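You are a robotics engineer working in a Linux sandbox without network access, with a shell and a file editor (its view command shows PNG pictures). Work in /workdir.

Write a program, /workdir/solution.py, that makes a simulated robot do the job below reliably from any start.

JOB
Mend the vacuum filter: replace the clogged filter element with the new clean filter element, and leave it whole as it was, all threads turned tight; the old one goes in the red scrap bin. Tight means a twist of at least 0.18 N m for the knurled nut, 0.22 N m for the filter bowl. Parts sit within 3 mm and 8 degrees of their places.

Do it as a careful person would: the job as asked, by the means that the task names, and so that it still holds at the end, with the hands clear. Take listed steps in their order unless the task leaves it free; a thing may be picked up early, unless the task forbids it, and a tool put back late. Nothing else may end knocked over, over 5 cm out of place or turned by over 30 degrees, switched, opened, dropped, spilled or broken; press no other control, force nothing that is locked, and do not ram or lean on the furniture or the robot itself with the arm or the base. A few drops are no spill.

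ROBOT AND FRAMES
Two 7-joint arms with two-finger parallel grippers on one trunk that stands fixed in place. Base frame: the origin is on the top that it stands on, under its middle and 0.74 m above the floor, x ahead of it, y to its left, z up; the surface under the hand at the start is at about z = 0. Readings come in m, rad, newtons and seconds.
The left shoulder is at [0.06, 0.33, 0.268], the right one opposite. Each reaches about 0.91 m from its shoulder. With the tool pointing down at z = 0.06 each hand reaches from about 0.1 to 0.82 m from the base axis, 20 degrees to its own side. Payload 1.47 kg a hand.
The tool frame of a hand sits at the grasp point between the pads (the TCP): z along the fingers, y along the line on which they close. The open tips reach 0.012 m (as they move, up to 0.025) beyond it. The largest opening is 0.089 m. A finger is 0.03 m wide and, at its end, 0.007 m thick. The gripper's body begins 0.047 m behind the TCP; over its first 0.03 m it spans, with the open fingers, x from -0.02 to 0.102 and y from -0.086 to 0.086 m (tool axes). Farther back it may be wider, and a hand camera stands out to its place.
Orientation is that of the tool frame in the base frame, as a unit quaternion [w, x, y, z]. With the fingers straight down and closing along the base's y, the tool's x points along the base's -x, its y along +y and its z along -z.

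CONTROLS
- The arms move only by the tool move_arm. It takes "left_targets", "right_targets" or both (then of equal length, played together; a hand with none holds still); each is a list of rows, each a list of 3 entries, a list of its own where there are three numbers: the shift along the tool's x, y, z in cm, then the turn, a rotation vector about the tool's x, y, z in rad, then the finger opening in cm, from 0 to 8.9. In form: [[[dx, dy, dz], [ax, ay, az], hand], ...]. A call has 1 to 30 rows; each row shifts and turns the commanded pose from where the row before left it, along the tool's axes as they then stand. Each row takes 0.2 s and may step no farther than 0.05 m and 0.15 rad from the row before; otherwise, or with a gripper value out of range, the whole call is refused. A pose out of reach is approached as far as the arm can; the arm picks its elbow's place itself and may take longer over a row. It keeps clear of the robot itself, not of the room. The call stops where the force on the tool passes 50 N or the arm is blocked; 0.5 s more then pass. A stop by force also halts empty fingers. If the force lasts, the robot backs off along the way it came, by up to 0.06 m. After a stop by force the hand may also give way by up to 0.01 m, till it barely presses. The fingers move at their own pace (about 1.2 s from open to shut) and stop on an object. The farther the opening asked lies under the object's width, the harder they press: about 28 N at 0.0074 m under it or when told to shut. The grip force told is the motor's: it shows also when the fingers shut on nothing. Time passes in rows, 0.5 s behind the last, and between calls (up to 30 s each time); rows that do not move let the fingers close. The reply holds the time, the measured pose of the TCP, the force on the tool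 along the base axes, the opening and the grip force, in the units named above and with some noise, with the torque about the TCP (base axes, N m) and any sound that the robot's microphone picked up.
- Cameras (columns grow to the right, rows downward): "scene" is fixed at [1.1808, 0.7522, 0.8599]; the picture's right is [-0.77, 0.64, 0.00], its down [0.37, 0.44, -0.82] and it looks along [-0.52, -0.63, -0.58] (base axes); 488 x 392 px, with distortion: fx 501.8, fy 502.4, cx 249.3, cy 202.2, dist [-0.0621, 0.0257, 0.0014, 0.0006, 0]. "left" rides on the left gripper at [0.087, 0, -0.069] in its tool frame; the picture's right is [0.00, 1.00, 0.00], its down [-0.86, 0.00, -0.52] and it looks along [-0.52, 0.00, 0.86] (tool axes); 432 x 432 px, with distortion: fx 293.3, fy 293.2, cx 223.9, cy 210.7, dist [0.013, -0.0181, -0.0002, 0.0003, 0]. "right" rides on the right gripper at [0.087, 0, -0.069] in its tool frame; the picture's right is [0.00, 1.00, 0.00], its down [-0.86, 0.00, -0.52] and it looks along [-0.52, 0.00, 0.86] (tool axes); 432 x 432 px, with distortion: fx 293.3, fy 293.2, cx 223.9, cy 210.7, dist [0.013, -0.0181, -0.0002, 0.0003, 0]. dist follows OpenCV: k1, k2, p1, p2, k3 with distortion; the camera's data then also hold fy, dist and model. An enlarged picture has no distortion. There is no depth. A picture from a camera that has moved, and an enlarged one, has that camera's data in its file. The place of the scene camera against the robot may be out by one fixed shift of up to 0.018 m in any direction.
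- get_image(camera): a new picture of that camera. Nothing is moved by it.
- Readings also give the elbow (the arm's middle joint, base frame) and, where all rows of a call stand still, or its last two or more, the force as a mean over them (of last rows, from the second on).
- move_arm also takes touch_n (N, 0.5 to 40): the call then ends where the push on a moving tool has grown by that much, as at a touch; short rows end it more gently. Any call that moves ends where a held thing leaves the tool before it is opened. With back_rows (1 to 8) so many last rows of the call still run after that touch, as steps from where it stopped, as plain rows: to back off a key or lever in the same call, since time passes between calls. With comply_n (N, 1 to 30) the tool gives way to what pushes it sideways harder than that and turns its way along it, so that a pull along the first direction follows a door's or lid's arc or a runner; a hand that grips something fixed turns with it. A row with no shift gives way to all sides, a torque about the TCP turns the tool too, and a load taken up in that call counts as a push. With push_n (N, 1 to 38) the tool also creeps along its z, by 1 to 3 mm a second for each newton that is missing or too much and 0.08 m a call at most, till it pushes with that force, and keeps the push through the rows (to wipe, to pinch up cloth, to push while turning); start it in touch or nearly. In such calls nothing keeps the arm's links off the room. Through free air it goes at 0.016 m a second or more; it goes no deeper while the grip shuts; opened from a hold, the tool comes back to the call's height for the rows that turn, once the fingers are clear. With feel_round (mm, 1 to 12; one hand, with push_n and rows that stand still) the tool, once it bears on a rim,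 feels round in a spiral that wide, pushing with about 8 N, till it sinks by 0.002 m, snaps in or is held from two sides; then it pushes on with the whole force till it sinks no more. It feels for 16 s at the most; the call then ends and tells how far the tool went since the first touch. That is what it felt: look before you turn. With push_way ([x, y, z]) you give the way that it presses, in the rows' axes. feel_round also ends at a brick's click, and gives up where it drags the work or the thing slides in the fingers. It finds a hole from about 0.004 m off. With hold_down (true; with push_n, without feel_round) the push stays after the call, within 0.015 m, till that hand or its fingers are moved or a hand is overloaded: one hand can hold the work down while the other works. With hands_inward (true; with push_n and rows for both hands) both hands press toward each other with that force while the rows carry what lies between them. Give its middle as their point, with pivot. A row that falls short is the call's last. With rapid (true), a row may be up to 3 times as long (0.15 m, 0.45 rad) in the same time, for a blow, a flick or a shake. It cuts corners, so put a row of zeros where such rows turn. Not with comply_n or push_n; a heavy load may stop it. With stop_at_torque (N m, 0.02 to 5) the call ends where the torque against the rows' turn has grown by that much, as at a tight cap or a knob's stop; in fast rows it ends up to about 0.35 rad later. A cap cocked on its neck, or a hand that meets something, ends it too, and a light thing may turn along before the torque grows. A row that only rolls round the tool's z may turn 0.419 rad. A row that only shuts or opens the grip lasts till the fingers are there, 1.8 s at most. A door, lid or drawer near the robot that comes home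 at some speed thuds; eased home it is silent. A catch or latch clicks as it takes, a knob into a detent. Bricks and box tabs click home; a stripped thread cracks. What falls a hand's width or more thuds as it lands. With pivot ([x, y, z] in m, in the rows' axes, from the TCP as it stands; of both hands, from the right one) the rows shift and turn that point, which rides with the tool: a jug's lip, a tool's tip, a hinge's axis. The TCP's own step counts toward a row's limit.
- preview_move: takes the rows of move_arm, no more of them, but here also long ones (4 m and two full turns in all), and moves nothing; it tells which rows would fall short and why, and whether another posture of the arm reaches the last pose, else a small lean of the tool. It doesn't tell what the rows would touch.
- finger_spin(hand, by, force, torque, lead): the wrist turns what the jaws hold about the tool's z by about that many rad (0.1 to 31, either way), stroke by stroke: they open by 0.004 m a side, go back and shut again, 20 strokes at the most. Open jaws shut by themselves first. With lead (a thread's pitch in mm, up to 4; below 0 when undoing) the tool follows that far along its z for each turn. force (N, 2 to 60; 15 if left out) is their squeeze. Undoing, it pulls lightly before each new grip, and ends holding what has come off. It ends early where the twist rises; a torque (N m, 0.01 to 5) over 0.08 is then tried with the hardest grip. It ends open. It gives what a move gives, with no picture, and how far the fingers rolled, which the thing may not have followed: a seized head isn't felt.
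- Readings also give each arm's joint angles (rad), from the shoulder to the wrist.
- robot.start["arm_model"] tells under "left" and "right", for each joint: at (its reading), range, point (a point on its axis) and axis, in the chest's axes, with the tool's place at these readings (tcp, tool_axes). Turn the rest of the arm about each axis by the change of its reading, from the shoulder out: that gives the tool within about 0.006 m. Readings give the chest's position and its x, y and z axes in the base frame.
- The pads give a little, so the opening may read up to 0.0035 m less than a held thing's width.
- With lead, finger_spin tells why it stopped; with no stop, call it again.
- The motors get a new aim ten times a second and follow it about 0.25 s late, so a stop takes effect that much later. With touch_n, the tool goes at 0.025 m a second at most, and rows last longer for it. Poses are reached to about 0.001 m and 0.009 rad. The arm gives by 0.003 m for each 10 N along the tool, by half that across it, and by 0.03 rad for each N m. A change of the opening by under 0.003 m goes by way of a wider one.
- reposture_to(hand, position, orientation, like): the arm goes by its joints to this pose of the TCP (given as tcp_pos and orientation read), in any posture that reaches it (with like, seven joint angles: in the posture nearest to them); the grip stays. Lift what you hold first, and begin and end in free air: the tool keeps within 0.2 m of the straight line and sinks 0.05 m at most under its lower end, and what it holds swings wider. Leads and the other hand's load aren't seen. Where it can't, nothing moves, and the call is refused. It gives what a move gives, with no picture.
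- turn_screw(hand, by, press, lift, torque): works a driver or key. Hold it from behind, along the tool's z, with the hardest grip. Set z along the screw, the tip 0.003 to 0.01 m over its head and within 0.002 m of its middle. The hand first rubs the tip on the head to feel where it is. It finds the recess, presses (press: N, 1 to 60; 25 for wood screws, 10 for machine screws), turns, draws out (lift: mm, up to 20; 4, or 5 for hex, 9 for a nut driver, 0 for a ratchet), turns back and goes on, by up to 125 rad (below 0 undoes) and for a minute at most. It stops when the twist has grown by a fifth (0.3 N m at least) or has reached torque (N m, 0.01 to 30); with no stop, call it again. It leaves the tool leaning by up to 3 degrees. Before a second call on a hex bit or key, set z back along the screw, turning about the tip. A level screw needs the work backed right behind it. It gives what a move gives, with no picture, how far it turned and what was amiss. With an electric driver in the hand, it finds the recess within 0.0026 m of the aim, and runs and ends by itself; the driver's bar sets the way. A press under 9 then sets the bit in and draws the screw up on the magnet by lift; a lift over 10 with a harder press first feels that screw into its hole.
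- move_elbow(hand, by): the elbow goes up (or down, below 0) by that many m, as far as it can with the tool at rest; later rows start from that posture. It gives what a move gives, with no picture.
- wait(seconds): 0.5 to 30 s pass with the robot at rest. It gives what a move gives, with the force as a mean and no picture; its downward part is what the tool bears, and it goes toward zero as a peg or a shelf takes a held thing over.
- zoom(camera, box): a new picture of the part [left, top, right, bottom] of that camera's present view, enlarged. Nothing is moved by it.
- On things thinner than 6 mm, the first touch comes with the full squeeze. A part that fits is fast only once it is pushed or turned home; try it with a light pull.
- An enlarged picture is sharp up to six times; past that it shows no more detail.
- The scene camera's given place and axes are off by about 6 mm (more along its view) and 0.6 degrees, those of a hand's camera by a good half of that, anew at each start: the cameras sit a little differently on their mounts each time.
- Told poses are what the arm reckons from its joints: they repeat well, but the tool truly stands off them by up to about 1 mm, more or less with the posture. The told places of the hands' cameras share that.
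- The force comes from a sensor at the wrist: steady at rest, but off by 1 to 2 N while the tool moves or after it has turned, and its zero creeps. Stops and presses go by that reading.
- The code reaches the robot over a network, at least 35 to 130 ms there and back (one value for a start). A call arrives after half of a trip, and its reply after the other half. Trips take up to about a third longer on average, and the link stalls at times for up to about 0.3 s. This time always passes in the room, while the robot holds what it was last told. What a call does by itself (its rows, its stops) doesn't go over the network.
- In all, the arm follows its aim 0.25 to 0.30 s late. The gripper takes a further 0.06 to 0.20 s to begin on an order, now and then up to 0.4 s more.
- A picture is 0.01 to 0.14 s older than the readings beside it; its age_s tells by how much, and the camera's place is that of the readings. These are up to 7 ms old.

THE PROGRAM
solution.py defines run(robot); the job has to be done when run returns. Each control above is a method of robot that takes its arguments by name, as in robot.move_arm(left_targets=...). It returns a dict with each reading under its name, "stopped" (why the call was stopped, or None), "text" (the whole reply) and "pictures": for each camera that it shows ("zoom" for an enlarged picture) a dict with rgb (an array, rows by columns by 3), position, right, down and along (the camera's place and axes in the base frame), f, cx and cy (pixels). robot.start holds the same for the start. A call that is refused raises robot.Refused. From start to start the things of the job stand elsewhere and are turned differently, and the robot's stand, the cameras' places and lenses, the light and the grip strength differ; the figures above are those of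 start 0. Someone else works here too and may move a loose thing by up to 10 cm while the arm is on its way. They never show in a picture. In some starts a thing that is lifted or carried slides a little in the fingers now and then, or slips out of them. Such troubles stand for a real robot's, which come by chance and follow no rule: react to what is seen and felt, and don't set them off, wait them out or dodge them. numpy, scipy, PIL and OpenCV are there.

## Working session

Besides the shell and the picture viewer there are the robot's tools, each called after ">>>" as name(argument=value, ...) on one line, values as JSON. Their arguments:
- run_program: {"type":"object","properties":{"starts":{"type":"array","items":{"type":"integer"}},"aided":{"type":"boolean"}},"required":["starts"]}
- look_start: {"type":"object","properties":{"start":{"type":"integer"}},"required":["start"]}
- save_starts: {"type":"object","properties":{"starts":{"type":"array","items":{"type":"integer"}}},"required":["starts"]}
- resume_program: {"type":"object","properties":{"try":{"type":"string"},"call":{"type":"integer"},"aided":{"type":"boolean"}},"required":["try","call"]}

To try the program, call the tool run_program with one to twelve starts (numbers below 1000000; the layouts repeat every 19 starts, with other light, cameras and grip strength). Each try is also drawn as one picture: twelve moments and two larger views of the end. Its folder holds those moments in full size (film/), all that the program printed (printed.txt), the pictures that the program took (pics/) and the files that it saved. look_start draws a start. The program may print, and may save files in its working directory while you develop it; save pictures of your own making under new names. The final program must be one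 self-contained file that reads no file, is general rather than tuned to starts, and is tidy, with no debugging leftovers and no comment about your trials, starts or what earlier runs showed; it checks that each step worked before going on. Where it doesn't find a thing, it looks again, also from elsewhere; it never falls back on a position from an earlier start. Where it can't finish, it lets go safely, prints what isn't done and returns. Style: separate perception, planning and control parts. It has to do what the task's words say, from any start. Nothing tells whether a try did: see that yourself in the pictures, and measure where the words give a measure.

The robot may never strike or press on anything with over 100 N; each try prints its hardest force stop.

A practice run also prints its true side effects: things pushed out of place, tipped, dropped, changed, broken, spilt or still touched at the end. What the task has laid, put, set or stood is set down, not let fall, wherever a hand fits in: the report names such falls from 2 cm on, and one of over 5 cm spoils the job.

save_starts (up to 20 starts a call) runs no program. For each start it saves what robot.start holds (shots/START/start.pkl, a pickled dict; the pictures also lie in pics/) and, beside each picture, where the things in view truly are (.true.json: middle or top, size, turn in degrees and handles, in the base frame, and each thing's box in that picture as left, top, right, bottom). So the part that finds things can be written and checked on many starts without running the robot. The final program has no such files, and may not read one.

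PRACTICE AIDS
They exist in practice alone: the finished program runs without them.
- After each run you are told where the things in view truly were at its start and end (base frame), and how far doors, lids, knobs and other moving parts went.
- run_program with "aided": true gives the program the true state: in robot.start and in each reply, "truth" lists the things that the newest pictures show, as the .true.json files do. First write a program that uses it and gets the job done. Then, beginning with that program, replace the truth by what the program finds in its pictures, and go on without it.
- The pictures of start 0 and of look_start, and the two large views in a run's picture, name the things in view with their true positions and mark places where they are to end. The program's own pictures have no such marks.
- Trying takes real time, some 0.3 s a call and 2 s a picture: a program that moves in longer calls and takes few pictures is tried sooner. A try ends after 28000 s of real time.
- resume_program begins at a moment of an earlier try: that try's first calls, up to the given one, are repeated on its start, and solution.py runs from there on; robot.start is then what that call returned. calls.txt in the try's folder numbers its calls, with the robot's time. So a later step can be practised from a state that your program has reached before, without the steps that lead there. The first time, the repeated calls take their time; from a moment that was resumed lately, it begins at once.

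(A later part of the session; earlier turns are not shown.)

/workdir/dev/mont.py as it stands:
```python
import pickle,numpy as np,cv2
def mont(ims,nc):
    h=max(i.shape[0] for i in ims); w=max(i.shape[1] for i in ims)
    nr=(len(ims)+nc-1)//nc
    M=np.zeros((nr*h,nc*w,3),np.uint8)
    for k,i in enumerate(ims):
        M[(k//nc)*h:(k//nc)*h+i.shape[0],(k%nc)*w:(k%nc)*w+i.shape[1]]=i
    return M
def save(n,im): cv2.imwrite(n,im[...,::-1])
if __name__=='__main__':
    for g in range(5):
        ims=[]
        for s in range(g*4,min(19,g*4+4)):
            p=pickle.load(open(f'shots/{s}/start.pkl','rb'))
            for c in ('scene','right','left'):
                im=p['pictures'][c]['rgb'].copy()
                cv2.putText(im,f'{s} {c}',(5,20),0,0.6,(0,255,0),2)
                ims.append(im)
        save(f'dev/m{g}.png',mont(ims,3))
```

View /workdir/dev/m0.png

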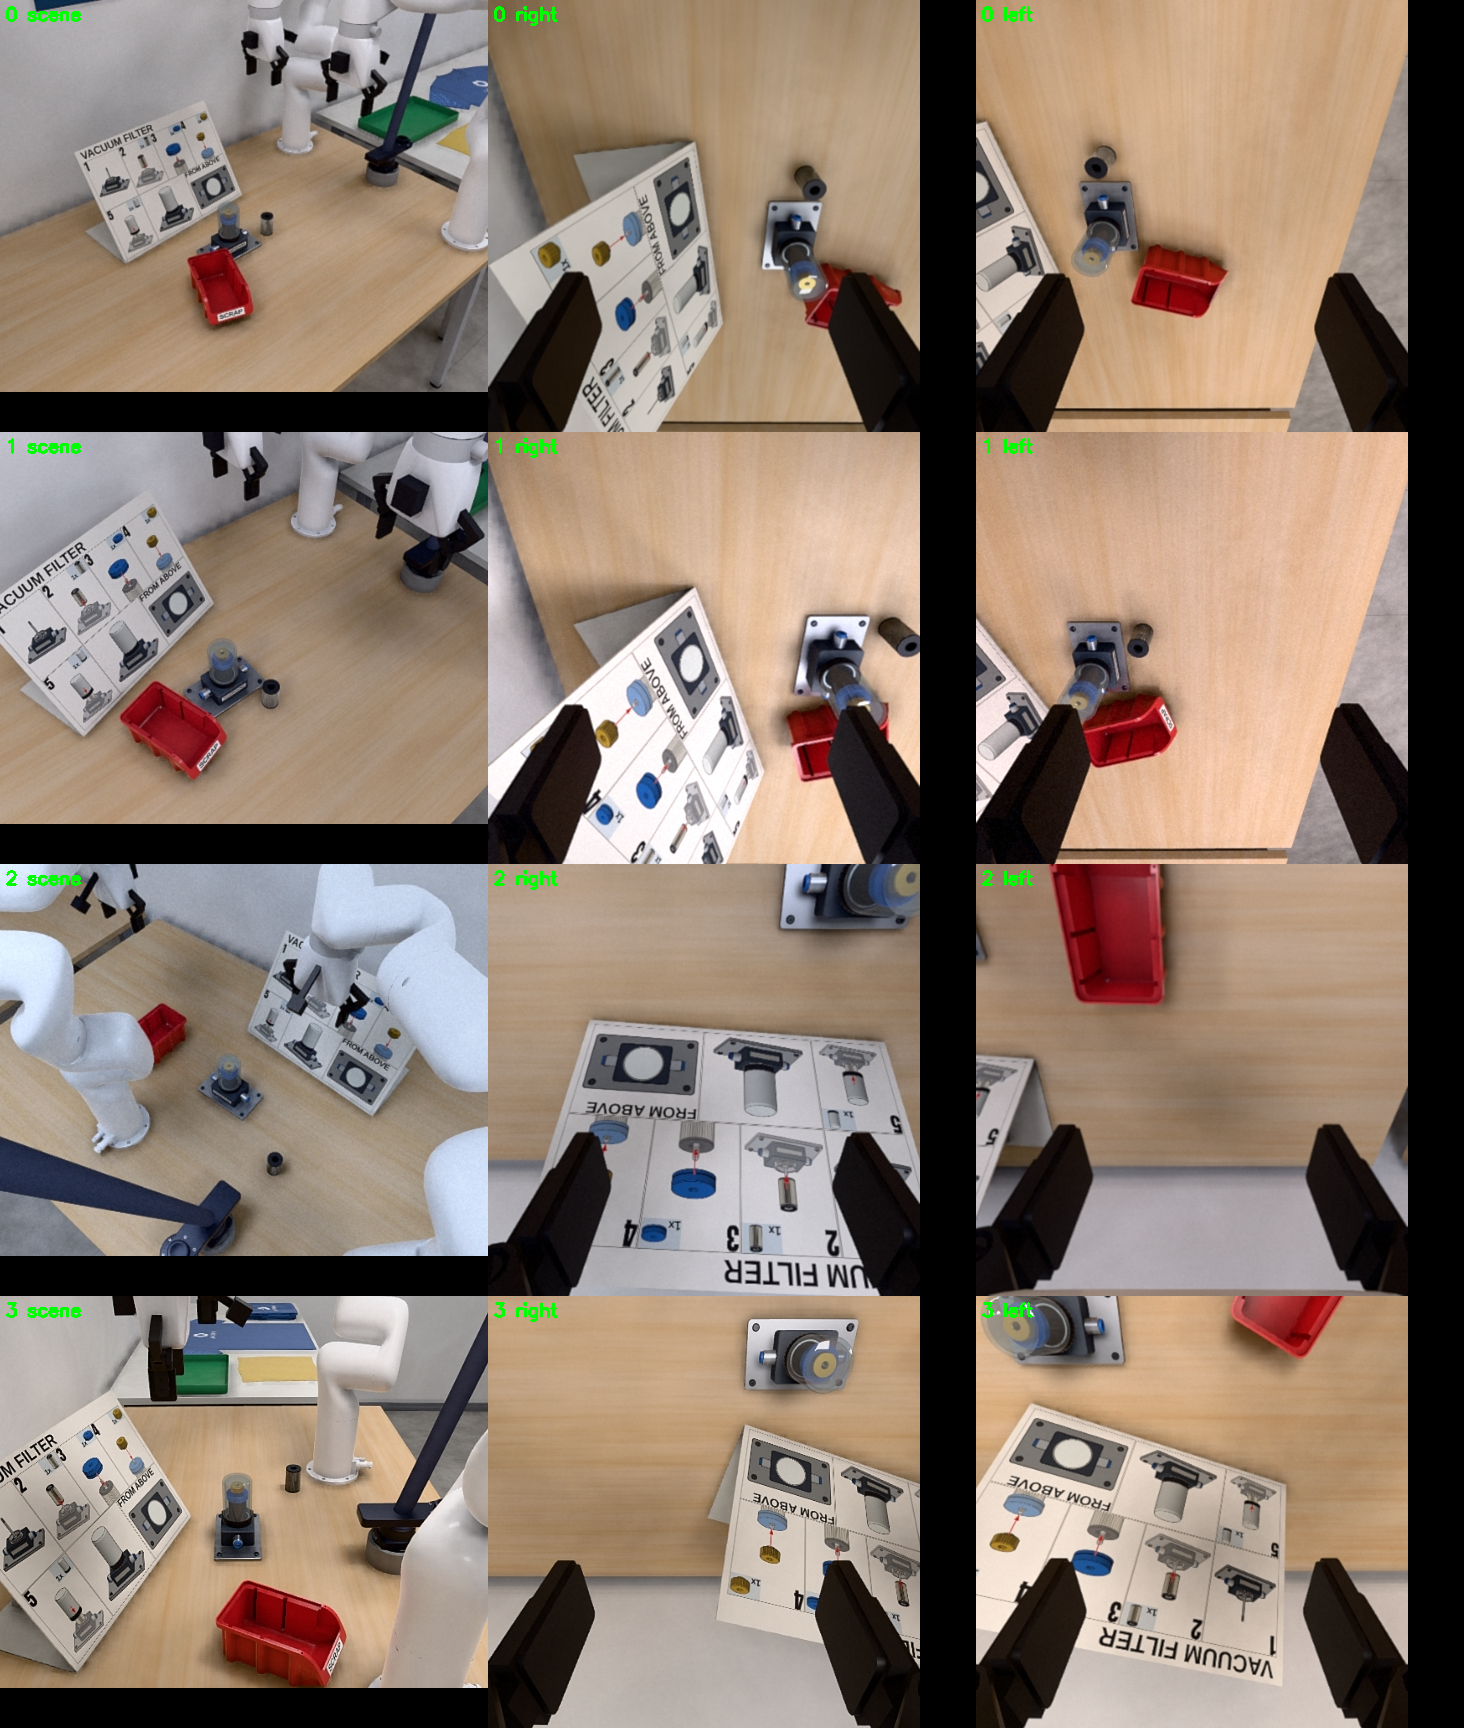

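View /workdir/dev/m1.png

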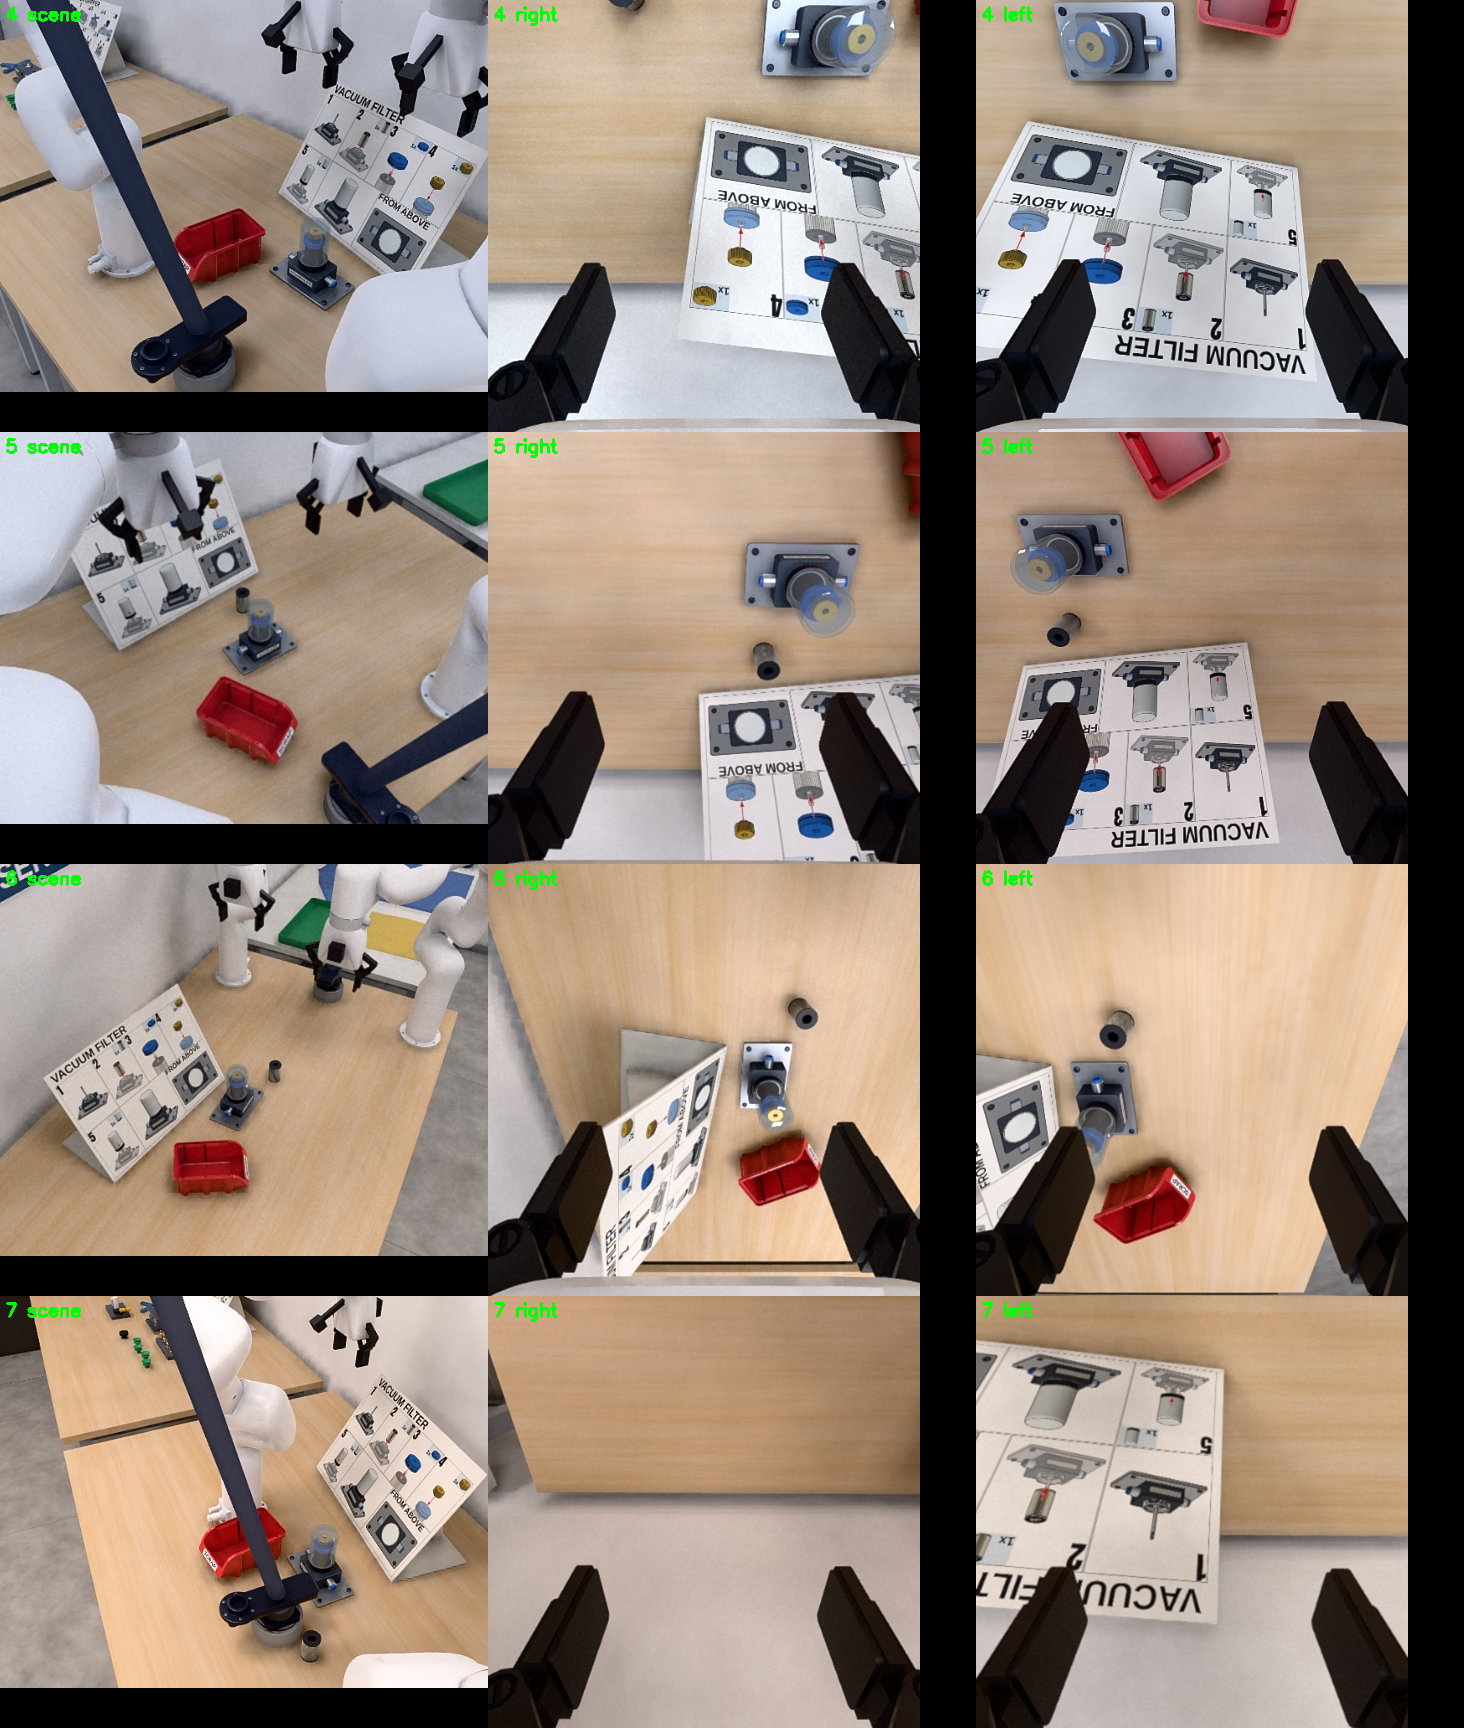

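```bash
cd /workdir; python3 -c "
import sys; sys.path.insert(0,'dev')
from mont import *
ims=[]
for s in range(8,19):
    p=pickle.load(open(f'shots/{s}/start.pkl','rb'))
    im=p['pictures']['scene']['rgb'].copy()
    cv2.putText(im,f'{s}',(5,20),0,0.6,(0,255,0),2)
    ims.append(im)
save('dev/m.png',mont(ims,3))
"; python3 -c "
import json,glob
for s in range(19):
    D={}
    for f in glob.glob(f'shots/{s}/pics/*.true.json'):
        for t in json.load(open(f))['things']:
            D[t['name']+('T' if 'top' in t else '')]=(t.get('centre',t.get('top'))[:2],t['yaw'])
    print(s,{k[:9]+k[-1]:v for k,v in D.items() if k[:4] not in ('baff','knur','clog')})
"
```

```text
0 {'clean filt': ([0.459, -0.031], 105.0), 'filter bol': ([0.58, -0.04], 180.0), 'red scrapT': ([0.705, 0.075], 162.0), 'leaflett': ([0.621, -0.278], -173.0)}
1 {'clean filt': ([0.527, 0.042], -81.0), 'filter bol': ([0.58, -0.04], 180.0), 'red scrapT': ([0.726, -0.014], -163.0), 'leaflett': ([0.691, -0.272], -162.0)}
2 {'clean filt': ([0.191, -0.025], 159.0), 'filter bol': ([0.29, 0.18], -90.0), 'red scrapT': ([0.301, 0.442], -91.0), 'leaflett': ([0.561, 0.056], -95.0), 'red scrapn': ([0.288, 0.443], -91.0)}
3 {'clean filt': ([0.163, -0.254], -131.0), 'filter bol': ([0.29, -0.07], -90.0), 'leaflett': ([0.546, 0.027], -109.0), 'red scrapn': ([0.227, 0.222], -117.0)}
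4 {'clean filt': ([0.244, -0.21], -163.0), 'filter bol': ([0.29, 0.03], -90.0), 'leaflett': ([0.522, 0.07], -100.0), 'red scrapn': ([0.192, 0.195], -99.0)}
5 {'clean filt': ([0.519, -0.107], 29.0), 'filter bol': ([0.39, -0.07], -90.0), 'red scrapT': ([0.239, 0.077], -62.0), 'red scrapn': ([0.227, 0.071], -62.0), 'leaflett': ([0.679, 0.005], -83.0)}
6 {'clean filt': ([0.441, 0.005], 81.0), 'filter bol': ([0.58, -0.04], 180.0), 'red scrapT': ([0.809, -0.001], -149.0)}
7 {'clean filt': ([0.031, -0.082], 27.0), 'filter bol': ([0.14, 0.08], -90.0), 'leaflett': ([0.39, 0.2], -96.0)}
8 {'clean filt': ([0.192, -0.131], -73.0), 'filter bol': ([0.24, -0.02], -90.0), 'red scrapT': ([0.236, 0.164], -112.0), 'leaflett': ([0.471, -0.115], -88.0), 'red scrapn': ([0.224, 0.169], -112.0)}
9 {'clean filt': ([0.12, -0.118], 5.0), 'filter bol': ([0.226, -0.042], -135.0), 'red scrapT': ([0.353, 0.044], -174.0), 'leaflett': ([0.393, -0.265], -143.0), 'red scrapn': ([0.351, 0.057], -174.0)}
10 {'clean filt': ([0.24, -0.178], 14.0), 'filter bol': ([0.29, -0.07], -90.0), 'red scrapT': ([0.228, 0.152], -90.0), 'leaflett': ([0.52, -0.075], -108.0), 'red scrapn': ([0.215, 0.152], -90.0)}
11 {'clean filt': ([0.1, -0.097], -174.0), 'filter bol': ([0.297, 0.028], -135.0), 'red scrapT': ([0.432, 0.267], -164.0), 'leaflett': ([0.445, -0.168], -115.0), 'red scrapn': ([0.428, 0.28], -164.0)}
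12 {'clean filt': ([0.351, -0.197], 36.0), 'filter bol': ([0.39, 0.03], -90.0), 'red scrapT': ([0.263, 0.193], -128.0), 'red scrapn': ([0.253, 0.201], -128.0), 'leaflett': ([0.698, 0.007], -87.0)}
13 {'clean filt': ([0.471, -0.062], -112.0), 'filter bol': ([0.58, -0.04], 180.0), 'red scrapT': ([0.749, 0.053], -159.0), 'leaflett': ([0.538, -0.303], -174.0)}
14 {'clean filt': ([0.402, -0.211], 16.0), 'filter bol': ([0.39, -0.07], -90.0), 'red scrapT': ([0.268, 0.176], -93.0), 'red scrapn': ([0.255, 0.177], -93.0), 'leaflett': ([0.594, -0.022], -94.0)}
15 {'clean filt': ([0.204, -0.167], 8.0), 'filter bol': ([0.24, -0.02], -90.0), 'leaflett': ([0.537, 0.0], -98.0), 'red scrapn': ([0.173, 0.17], -87.0)}
16 {'clean filt': ([0.481, -0.087], 172.0), 'filter bol': ([0.58, -0.04], 180.0), 'leaflett': ([0.636, -0.286], -164.0)}
17 {'clean filt': ([0.392, -0.205], 96.0), 'filter bol': ([0.39, -0.07], -90.0), 'red scrapT': ([0.33, 0.196], -56.0), 'red scrapn': ([0.319, 0.189], -56.0), 'leaflett': ([0.676, -0.112], -99.0)}
18 {'clean filt': ([0.47, -0.062], -159.0), 'filter bol': ([0.58, -0.04], 180.0), 'red scrapT': ([0.861, 0.05], 163.0), 'leaflett': ([0.629, -0.257], -169.0)}
```

View /workdir/dev/m.png

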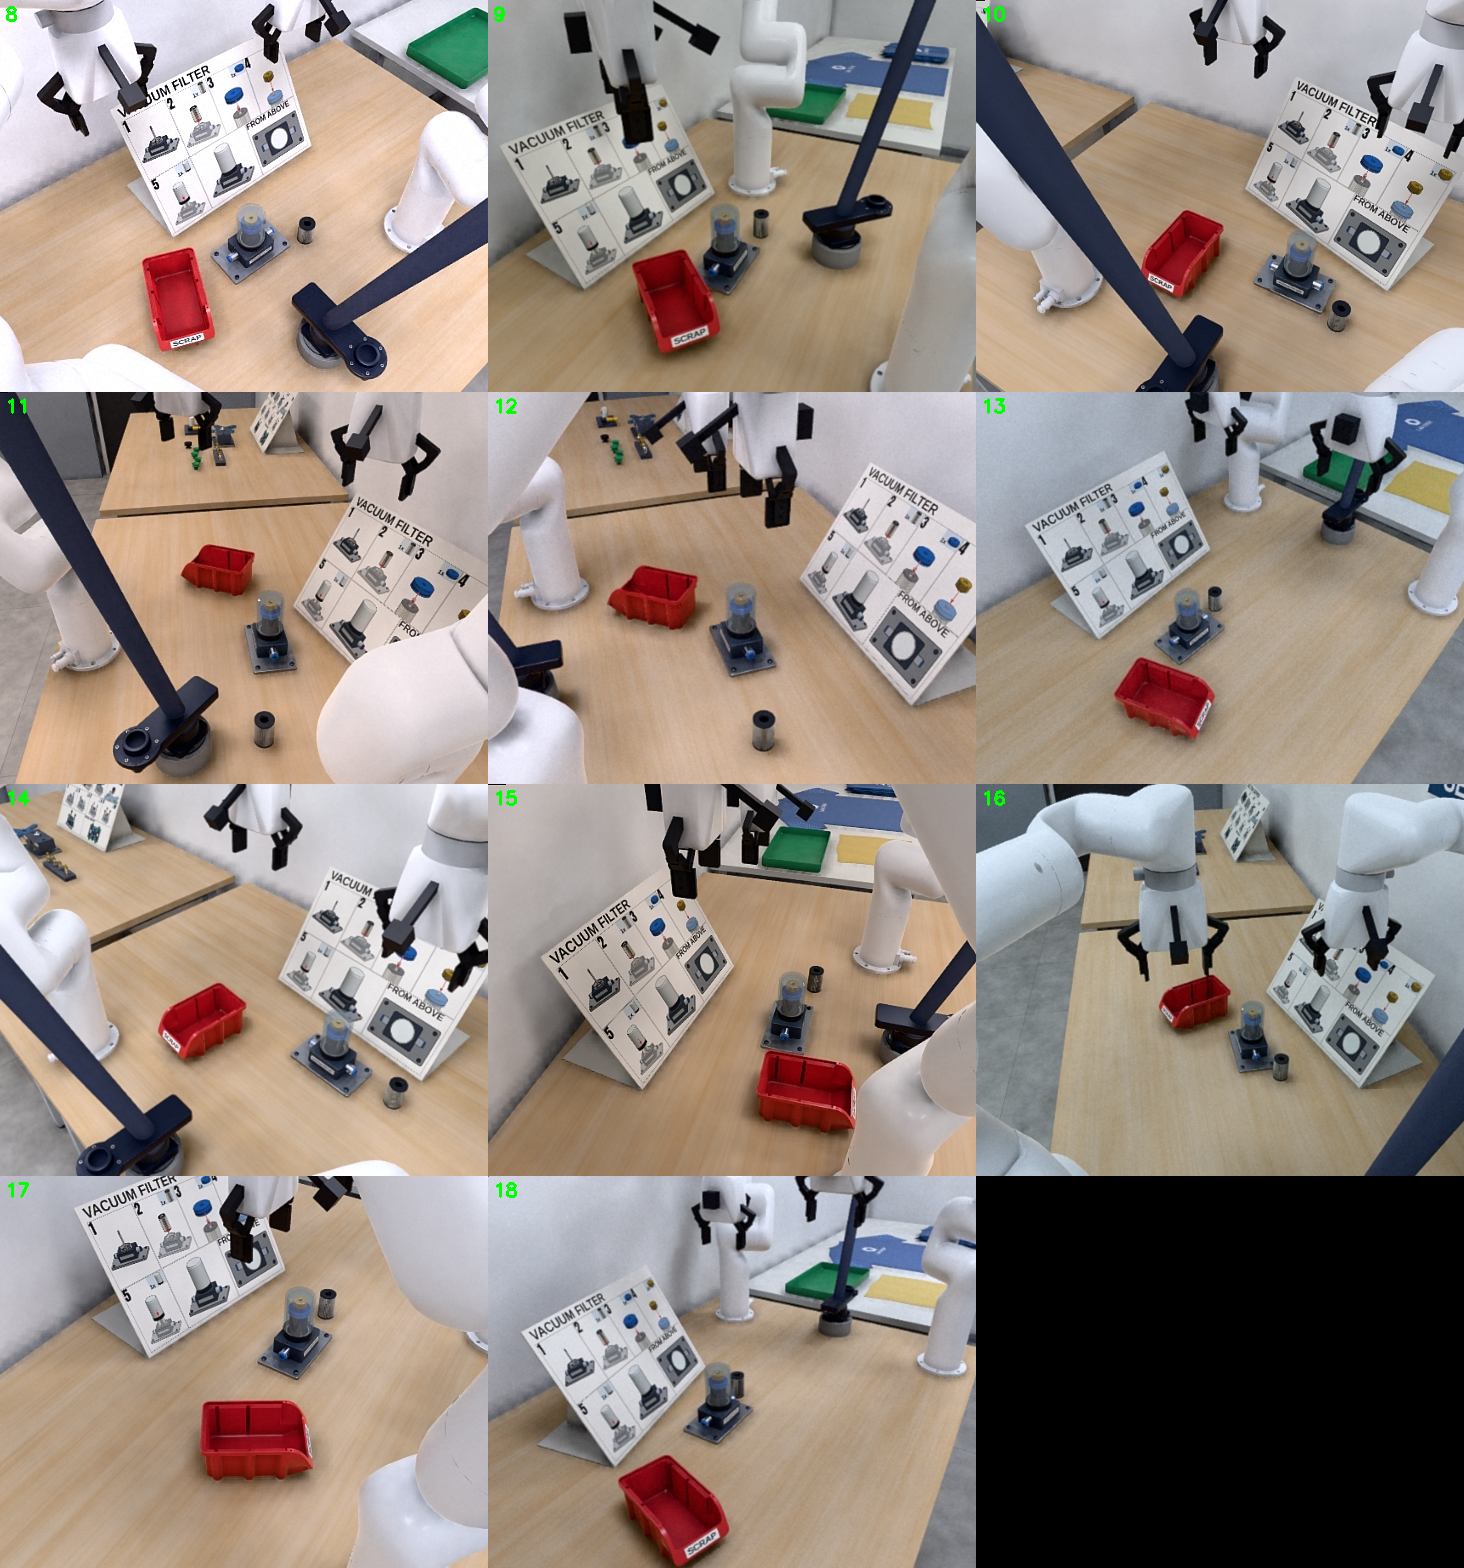

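>>> look_start(start=7)

```text
time_s: 0.0
left_tcp_pos: [0.3577, 0.3897, 0.3465]
left_orientation: [0.001, 0.0, 1.0, 0.0]
left_wrist_force: [0.0, 0.0, 0.0]
left_torque: [0.0, 0.0, 0.0]
left_finger_gap: 0.0888
left_finger_force: 0.0
left_joint angles: [-0.799, -0.667, 0.408, 2.227, 0.248, 1.539, 2.663]
left_elbow: [-0.0249, 0.2129, 0.528]
right_tcp_pos: [0.4339, -0.33, 0.3564]
right_orientation: [-0.001, 0.0, 1.0, 0.0]
right_wrist_force: [0.0, 0.0, 0.0]
right_torque: [0.0, 0.0, 0.0]
right_finger_gap: 0.0888
right_finger_force: 0.2
right_joint angles: [1.178, -0.62, -0.836, 1.997, -0.445, 1.59, -2.705]
right_elbow: [0.042, -0.4759, 0.527]
chest position: [-0.0, 0.0001, 0.2678]
chest axes: [[1.0, 0.0, 0.0], [0.0, 1.0, 0.0], [0.0, 0.0, 1.0]]
pictures: runs/002_start7/pics/000_scene.png, runs/002_start7/pics/000_right.png, runs/002_start7/pics/000_left.png
```

```bash
cd /workdir; cat > solution.py <<'E'
import numpy as np, cv2, pickle, time
def run(robot):
    print([a for a in dir(robot) if not a.startswith('_')])
    print(robot.start.get('truth'))
    for cam,box in (('scene',[0,100,200,380]),('scene',[195,165,315,275]),('right',[250,10,380,110]),('left',[0,100,320,390]),('scene',[330,150,488,300])):
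        t=time.time()
        r=robot.zoom(camera=cam,box=box)
        print(r['text'],time.time()-t)
        p=r['pictures']['zoom']
        print(p['rgb'].shape,{k:v for k,v in p.items() if k!='rgb'})
    r=robot.get_image(camera='right'); print(r.keys(), r['text'])
    r=robot.move_arm(right_targets=[[[1,0,0],[0,0,0],8.9]]); print(r.keys(), r['text'], r['pictures'].keys())
    r=robot.preview_move(right_targets=[[[31.8,11,0],[0,0,0],8.9],[[0,0,36],[0,0,0],8.9]]); print(r.keys(), r['text'])
    r=robot.preview_move(right_targets=[[[-51.8,20,0],[0,0,0],8.9],[[0,0,36],[0,0,0],8.9]]); print(r.keys(), r['text'])
    r=robot.preview_move(right_targets=[[[0,0,0],[0,0,3],8.9],[[0,0,10],[0,0,0],8.9]]); print(r.keys(), r['text'])
    r=robot.preview_move(right_targets=[[[0,0,0],[0,0,-3],8.9],[[0,0,10],[0,0,0],8.9]]); print(r.keys(), r['text'])
E
```

```text
(no output)
```

>>> run_program(starts=[3], aided=true)

```text
start 3: the program ran to its end; ended at 2 s after 11 calls; force stops 0; side effects: none; picture: runs/003_start3/film.png
truly, at the start (base frame, m): clean filter element middle [0.163, -0.254, 0.028], turned -131.0 degrees; baffle cap middle [0.29, -0.07, 0.1], turned -90.0 degrees; knurled nut middle [0.29, -0.07, 0.114], turned -90.0 degrees; filter bowl middle [0.29, -0.07, 0.088], turned -90.0 degrees; clogged filter element middle [0.29, -0.07, 0.07], turned -90.0 degrees; leaflet middle [0.546, 0.027, 0.133], turned -109.0 degrees; red scrap bin middle [0.227, 0.222, 0.038], turned -117.0 degrees
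truly, at the end (base frame, m): clean filter element middle [0.163, -0.254, 0.028], turned -131.0 degrees; baffle cap middle [0.29, -0.07, 0.1], turned -90.0 degrees; knurled nut middle [0.29, -0.07, 0.114], turned -90.0 degrees; filter bowl middle [0.29, -0.07, 0.088], turned -90.0 degrees; clogged filter element middle [0.29, -0.07, 0.07], turned -90.0 degrees; leaflet middle [0.546, 0.027, 0.133], turned -109.0 degrees; red scrap bin middle [0.227, 0.222, 0.038], turned -117.0 degrees
 cx and cy of its own 0.5582122802734375
(392, 488, 3) {'position': array([0.283 , 0.7205, 0.6004]), 'right': array([-0.9997,  0.0237,  0.    ]), 'down': array([ 0.0126,  0.5288, -0.8487]), 'along': array([-0.0201, -0.8484, -0.5289]), 'f': 1294.0, 'cx': -172.3, 'cy': 136.6, 'age_s': 0.111}
dict_keys(['stopped', 'text', 'taken', 'truth', 'pictures']) taken
dict_keys(['stopped', 'text', 'time_s', 'left_tcp_pos', 'left_orientation', 'left_wrist_force', 'left_torque', 'left_finger_gap', 'left_finger_force', 'left_joint angles', 'left_elbow', 'right_tcp_pos', 'right_orientation', 'right_wrist_force', 'right_torque', 'right_finger_gap', 'right_finger_force', 'right_joint angles', 'right_elbow', "right joints allow a turn about the tool's z of", 'chest position', 'chest axes', 'truth', 'pictures']) time_s: 1.6
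left_tcp_pos: [0.377, 0.106, 0.3851]
left_orientation: [0.0, 0.0, 1.0, 0.0]
left_wrist_force: [0.0, 0.0, -0.1]
left_torque: [0.0, 0.0, 0.0]
left_finger_gap: 0.0889
left_finger_force: 0.1
left_joint angles: [0.672, -0.286, -0.047, 1.883, -0.012, 1.545, -2.513]
left_elbow: [0.036, 0.3521, 0.5641]
right_tcp_pos: [0.3285, -0.1955, 0.4083]
right_orientation: [0.0, -0.001, 1.0, 0.001]
right_wrist_force: [0.2, -0.1, 0.2]
right_torque: [0.01, 0.03, 0.0]
right_finger_gap: 0.0889
right_finger_force: 0.0
right_joint angles: [1.154, -0.639, -0.424, 2.018, -0.25, 1.712, -2.374]
right_elbow: [0.0248, -0.4632, 0.5321]
right joints allow a turn about the tool's z of: [6.283, -1.92]
chest position: [0.0002, 0.0, 0.2679]
chest axes: [[1.0, 0.0, 0.0], [0.0, 1.0, 0.0], [0.0, 0.0, 1.0]] dict_keys([])
dict_keys(['stopped', 'text', 'right hand would fall short', 'truth', 'pictures']) right hand would fall short: row 2 (row 2: the arm would meet the robot's body; short by 0.059 m and 0.0 rad; no clear posture reaches the last pose from here; it does with the tool turned by [0.524, 0.0, 0.0] rad about the base axes)
dict_keys(['stopped', 'text', 'right hand would fall short', 'truth', 'pictures']) right hand would fall short: row 1, 2 (row 1: the arm is stretched; short by 0.259 m and 0.0 rad; no clear posture reaches the last pose from here)
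dict_keys(['stopped', 'text', 'every row is in reach', 'truth', 'pictures']) every row is in reach
dict_keys(['stopped', 'text', 'right hand would fall short', 'truth', 'pictures']) right hand would fall short: row 1, 2 (row 1: the arm would meet the robot's body; short by 0.0 m and 1.047 rad; another posture of the arm reaches the last pose)
```

```bash
cd /workdir; ls -R runs/003_start3; cut -c1-400 runs/003_start3/printed.txt | head -14; cat runs/003_start3/calls.txt | cut -c1-200; python3 -c "
import sys,glob; sys.path.insert(0,'dev')
from mont import *
save('dev/m.png',mont([cv2.imread(f)[...,::-1] for f in sorted(glob.glob('runs/003_start3/pics/*.png'))],3))"
```

```text
runs/003_start3:
calls.txt
film
film.png
pics
printed.txt
solution.py

runs/003_start3/film:
00_0s.png
01_0s.png
02_0s.png
03_0s.png
04_0s.png
05_0s.png
06_2s.png
07_2s.png
08_2s.png
09_2s.png
10_2s.png
11_2s.png

runs/003_start3/pics:
000_left.json
000_left.png
000_right.json
000_right.png
000_scene.json
000_scene.png
001_zoom.json
001_zoom.png
002_zoom.json
002_zoom.png
003_zoom.json
003_zoom.png
004_zoom.json
004_zoom.png
005_zoom.json
005_zoom.png
006_right.json
006_right.png
['Refused', 'start']
[{'name': 'clean filter element', 'centre': [0.163, -0.254, 0.028], 'size': [0.034, 0.034, 0.056], 'yaw': -131.0, 'tilt': 0, 'foot_top_z': [0.0, 0.056]}, {'name': 'baffle cap', 'centre': [0.29, -0.07, 0.1], 'size': [0.041, 0.041, 0.012], 'yaw': -90.0, 'tilt': 0, 'foot_top_z': [0.094, 0.106]}, {'name': 'knurled nut', 'centre': [0.29, -0.07, 0.114], 'size': [0.026, 0.026, 0.016], 'yaw': -90.0, 'tilt
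1.37 times; it has an f, cx and cy of its own 1.2631702423095703
(392, 488, 3) {'position': array([0.283 , 0.7205, 0.6004]), 'right': array([-0.9997,  0.0237,  0.    ]), 'down': array([ 0.0126,  0.5288, -0.8487]), 'along': array([-0.0201, -0.8484, -0.5289]), 'f': 689.6, 'cx': 356.4, 'cy': 143.0, 'age_s': 0.126}
3.56 times; it has an f, cx and cy of its own 0.6124129295349121
(392, 488, 3) {'position': array([0.283 , 0.7205, 0.6004]), 'right': array([-0.9997,  0.0237,  0.    ]), 'down': array([ 0.0126,  0.5288, -0.8487]), 'along': array([-0.0201, -0.8484, -0.5289]), 'f': 1786.9, 'cx': 223.7, 'cy': 132.4, 'age_s': 0.122}
3.32 times; it has an f, cx and cy of its own 0.6380491256713867
(432, 432, 3) {'position': array([ 0.2515, -0.195 ,  0.477 ]), 'right': array([-2.1e-03,  1.0e+00,  5.0e-04]), 'down': array([0.8554, 0.0016, 0.5179]), 'along': array([ 0.5179,  0.0015, -0.8554]), 'f': 974.9, 'cx': -86.5, 'cy': 716.4, 'age_s': 0.111}
1.35 times; it has an f, cx and cy of its own 0.5315406322479248
(432, 432, 3) {'position': array([0.2906, 0.1062, 0.4555]), 'right': array([-3.e-04,  1.e+00, -4.e-04]), 'down': array([8.558e-01, 4.000e-04, 5.174e-01]), 'along': array([ 5.174e-01, -2.000e-04, -8.558e-01]), 'f': 394.7, 'cx': 302.8, 'cy': 169.1, 'age_s': 0.107}
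2.58 times; it has an f, cx and cy of its own 0.5582122802734375
(392, 488, 3) {'position': array([0.283 , 0.7205, 0.6004]), 'right': array([-0.9997,  0.0237,  0.    ]), 'down': array([ 0.0126,  0.5288, -0.8487]), 'along': array([-0.0201, -0.8484, -0.5289]), 'f': 1294.0, 'cx': -172.3, 'cy': 136.6, 'age_s': 0.111}
dict_keys(['stopped', 'text', 'taken', 'truth', 'pictures']) taken
dict_keys(['stopped', 'text', 'time_s', 'left_tcp_pos', 'left_orientation', 'left_wrist_force', 'left_torque', 'left_finger_gap', 'left_finger_force', 'left_joint angles', 'left_elbow', 'right_tcp_pos', 'right_orientation', 'right_wrist_force', 'right_torque', 'right_finger_gap', 'right_finger_force', 'right_joint angles', 'right_elbow', "right joints allow a turn about the tool's z of", 'chest po
1 0.1 s zoom
2 0.2 s zoom
3 0.4 s zoom
4 0.5 s zoom
5 0.6 s zoom
6 0.8 s get_image
7 1.6 s move_arm
8 1.8 s preview_move
9 1.9 s preview_move
10 2.0 s preview_move
11 2.1 s preview_move
```

View /workdir/dev/m.png

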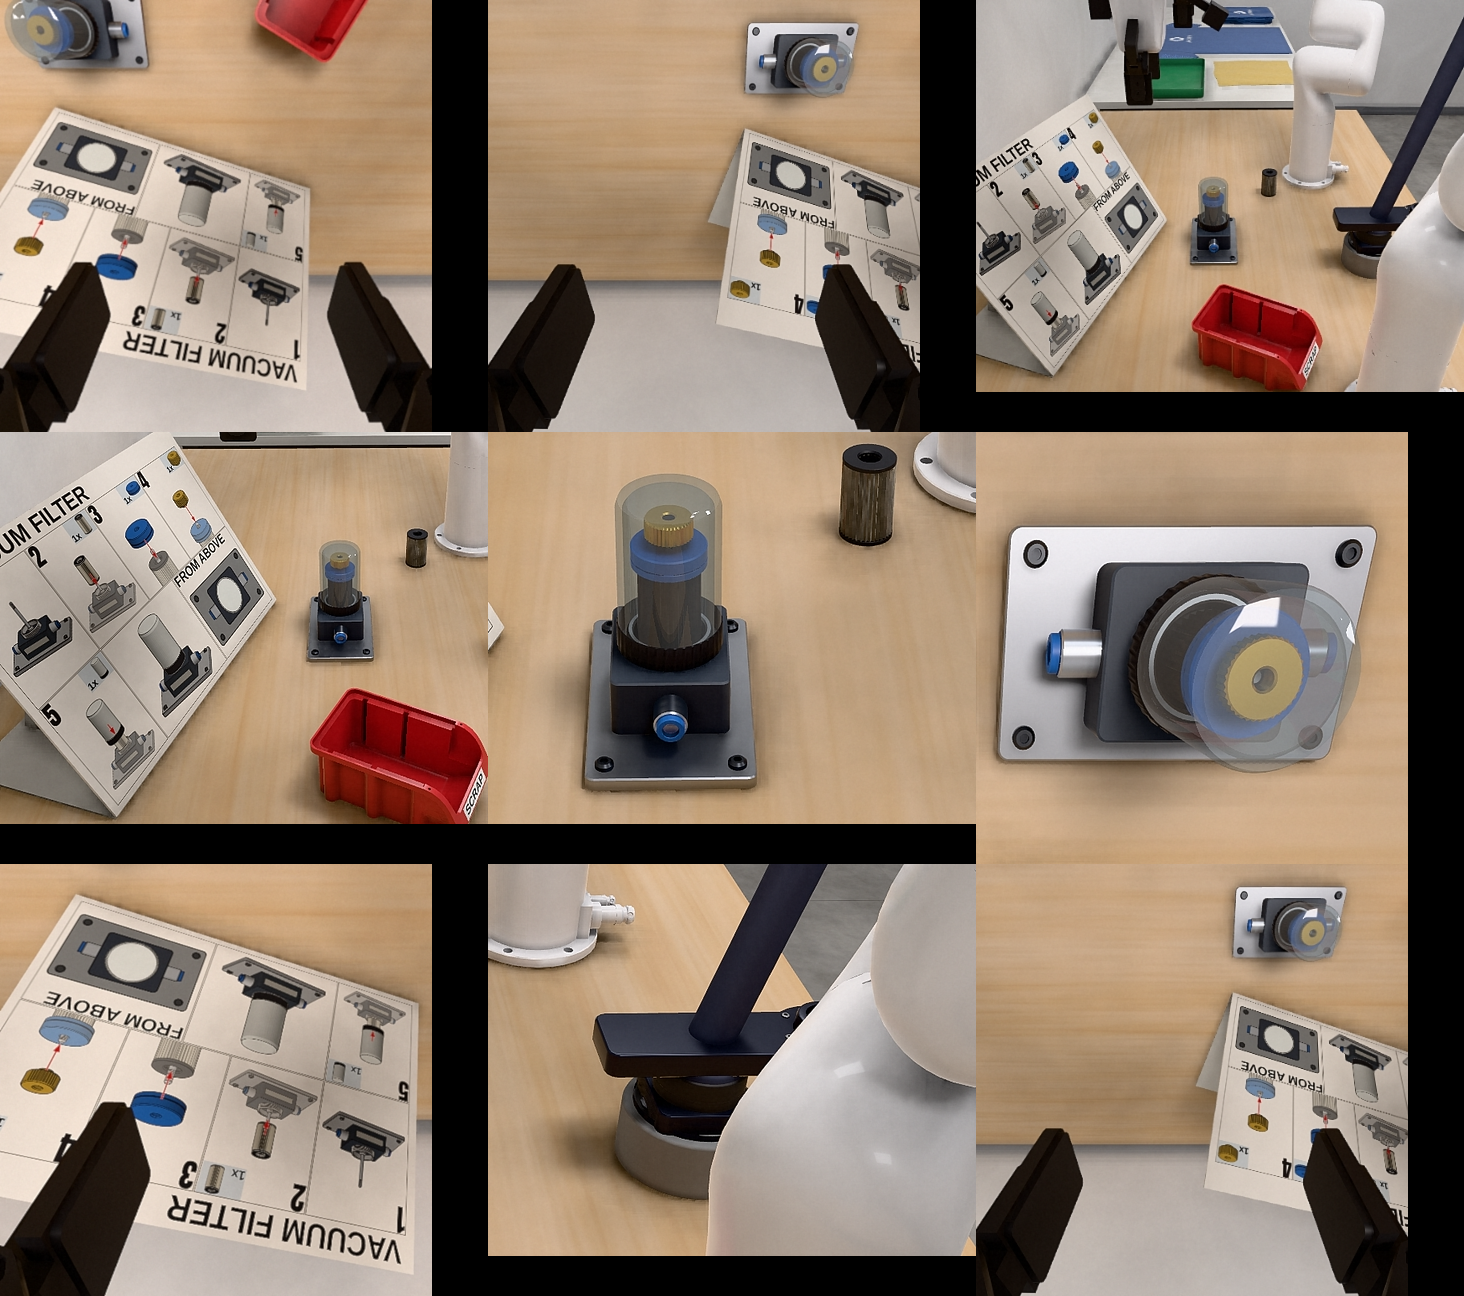

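```bash
cd /workdir; cat > dev/lib0.py <<'E'
import numpy as np, cv2, pickle, time
from scipy.spatial.transform import Rotation as Rot
np.set_printoptions(precision=4,suppress=True,linewidth=200)
def quatR(q): return Rot.from_quat([q[1],q[2],q[3],q[0]]).as_matrix()
def down(yaw): # yaw = direction of the tool's x (camera side)
    c,s=np.cos(yaw),np.sin(yaw)
    return np.array([[c,s,0],[s,-c,0],[0,0,-1.]])
class Arm:
    def __init__(s,robot,side):
        s.r=robot; s.side=side; s.last=robot.start
        if side+'_tcp_pos' not in s.last: s.last=robot.wait(seconds=0.5)
        s.gap=s.last[side+'_finger_gap']
    def get(s,k): return np.array(s.last[s.side+'_'+k])
    @property
    def p(s): return s.get('tcp_pos')
    @property
    def R(s): return quatR(s.get('orientation'))
    def show(s,tag=''):
        R=s.R
        ex={k:v for k,v in s.last.items() if not k.startswith(('left_','right_','chest')) and k not in('text','pictures','truth','time_s') and v is not None}
        print(tag,'t',s.last['time_s'],'p',s.p,'yaw %.3f'%np.arctan2(R[1,0],R[0,0]),'z',R[:2,2],'F',s.get('wrist_force'),'T',s.get('torque'),'gap',s.get('finger_gap'),s.get('finger_force'),'q7',s.get('joint angles')[6],list(ex.items()))
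    def rows(s,rows,**k):
        s.last=s.r.move_arm(**{s.side+'_targets':rows},**k); return s.last
    def go(s,p=None,R=None,gap=None,step=0.04,still=0,**k):
        p=s.p if p is None else np.array(p); R=s.R if R is None else R
        if gap is not None: s.gap=gap
        p0,R0=s.p,s.R
        rv=Rot.from_matrix(R0.T@R).as_rotvec()
        n=max(1,int(np.ceil(max(np.linalg.norm(p-p0)/step,np.linalg.norm(rv)/0.14))))
        rows=[]
        for i in range(n):
            Ri=R0@Rot.from_rotvec(rv*i/n).as_matrix()
            rows.append([(Ri.T@(p-p0)/n*100).tolist(),(rv/n).tolist(),min(8.9,s.gap*100)])
        rows+=[[[0,0,0],[0,0,0],min(8.9,s.gap*100)]]*still
        for i in range(0,len(rows),30):
            s.rows(rows[i:i+30],**k)
            if s.last['stopped']: break
        return s.last
    def grip(s,g):
        s.gap=g; return s.rows([[[0,0,0],[0,0,0],g*100]])
    def call(s,name,**k):
        s.last=getattr(s.r,name)(hand=s.side,**k); return s.last
def truth(robot,cam='scene'):
    r=robot.get_image(camera=cam)
    return {t['name']:t for t in r['truth']}
def pt(robot,names,cam='scene'):
    T=truth(robot,cam)
    for n in T:
        if any(k in n for k in names): print('    ',n,{k:v for k,v in T[n].items() if k in('centre','yaw','tilt','foot_top_z')})
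def project(pic,P):
    d=np.asarray(P,float)-pic['position']
    z=d@pic['along']
    return np.stack([pic['f']*(d@pic['right'])/z+pic['cx'],pic['f']*(d@pic['down'])/z+pic['cy']],-1)
def zoomat(robot,cam,P,rad):
    pic=robot.get_image(camera=cam)['pictures'][cam]
    u=project(pic,P); h=rad*pic['f']/((np.array(P)-pic['position'])@pic['along'])
    H,W=pic['rgb'].shape[:2]
    h=min(h,H/2); u=np.clip(u,h,[W-h,H-h])
    return robot.zoom(camera=cam,box=[int(u[0]-h),int(u[1]-h),int(u[0]+h),int(u[1]+h)])['pictures']['zoom']
E
cat dev/lib0.py - > solution.py <<'E'
def run(robot):
    a=Arm(robot,'right'); l=Arm(robot,'left')
    F=np.array([0.29,-0.07,0])
    Z=np.array([0,0,1.])
    l.go([0.3,0.33,0.4]); l.show()
    a.go(F+0.2*Z,down(np.pi)); a.show()
    a.go(F+0.2*Z,down(np.pi)); a.show()
    a.go(F+0.2*Z,down(np.pi)); a.show()
    zoomat(robot,'right',F+0.08*Z,0.08)
    a.go(F+0.15*Z,down(np.pi)); a.show()
    zoomat(robot,'right',F+0.1*Z,0.06)
    a.go(F+0.112*Z,down(np.pi),step=0.01); a.show()
    a.grip(0.0); a.show('grip')
    robot.get_image(camera='right')
    for i in range(6):
        a.rows([[[0,0,0],[0,0,-0.03],0]]); a.show('turn')
    pt(robot,['bowl'])
    for i in range(3):
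        a.rows([[[0,0,0],[0,0,-0.15],0]]); a.show('turn')
    pt(robot,['bowl'])
    for i in range(6):
        a.call('finger_spin',by=-3.14,lead=-2,force=15); a.show('spin')
        pt(robot,['bowl'])
        if a.get('finger_force')>3: break
    print(a.last['text'])
E
```

```text
(no output)
```

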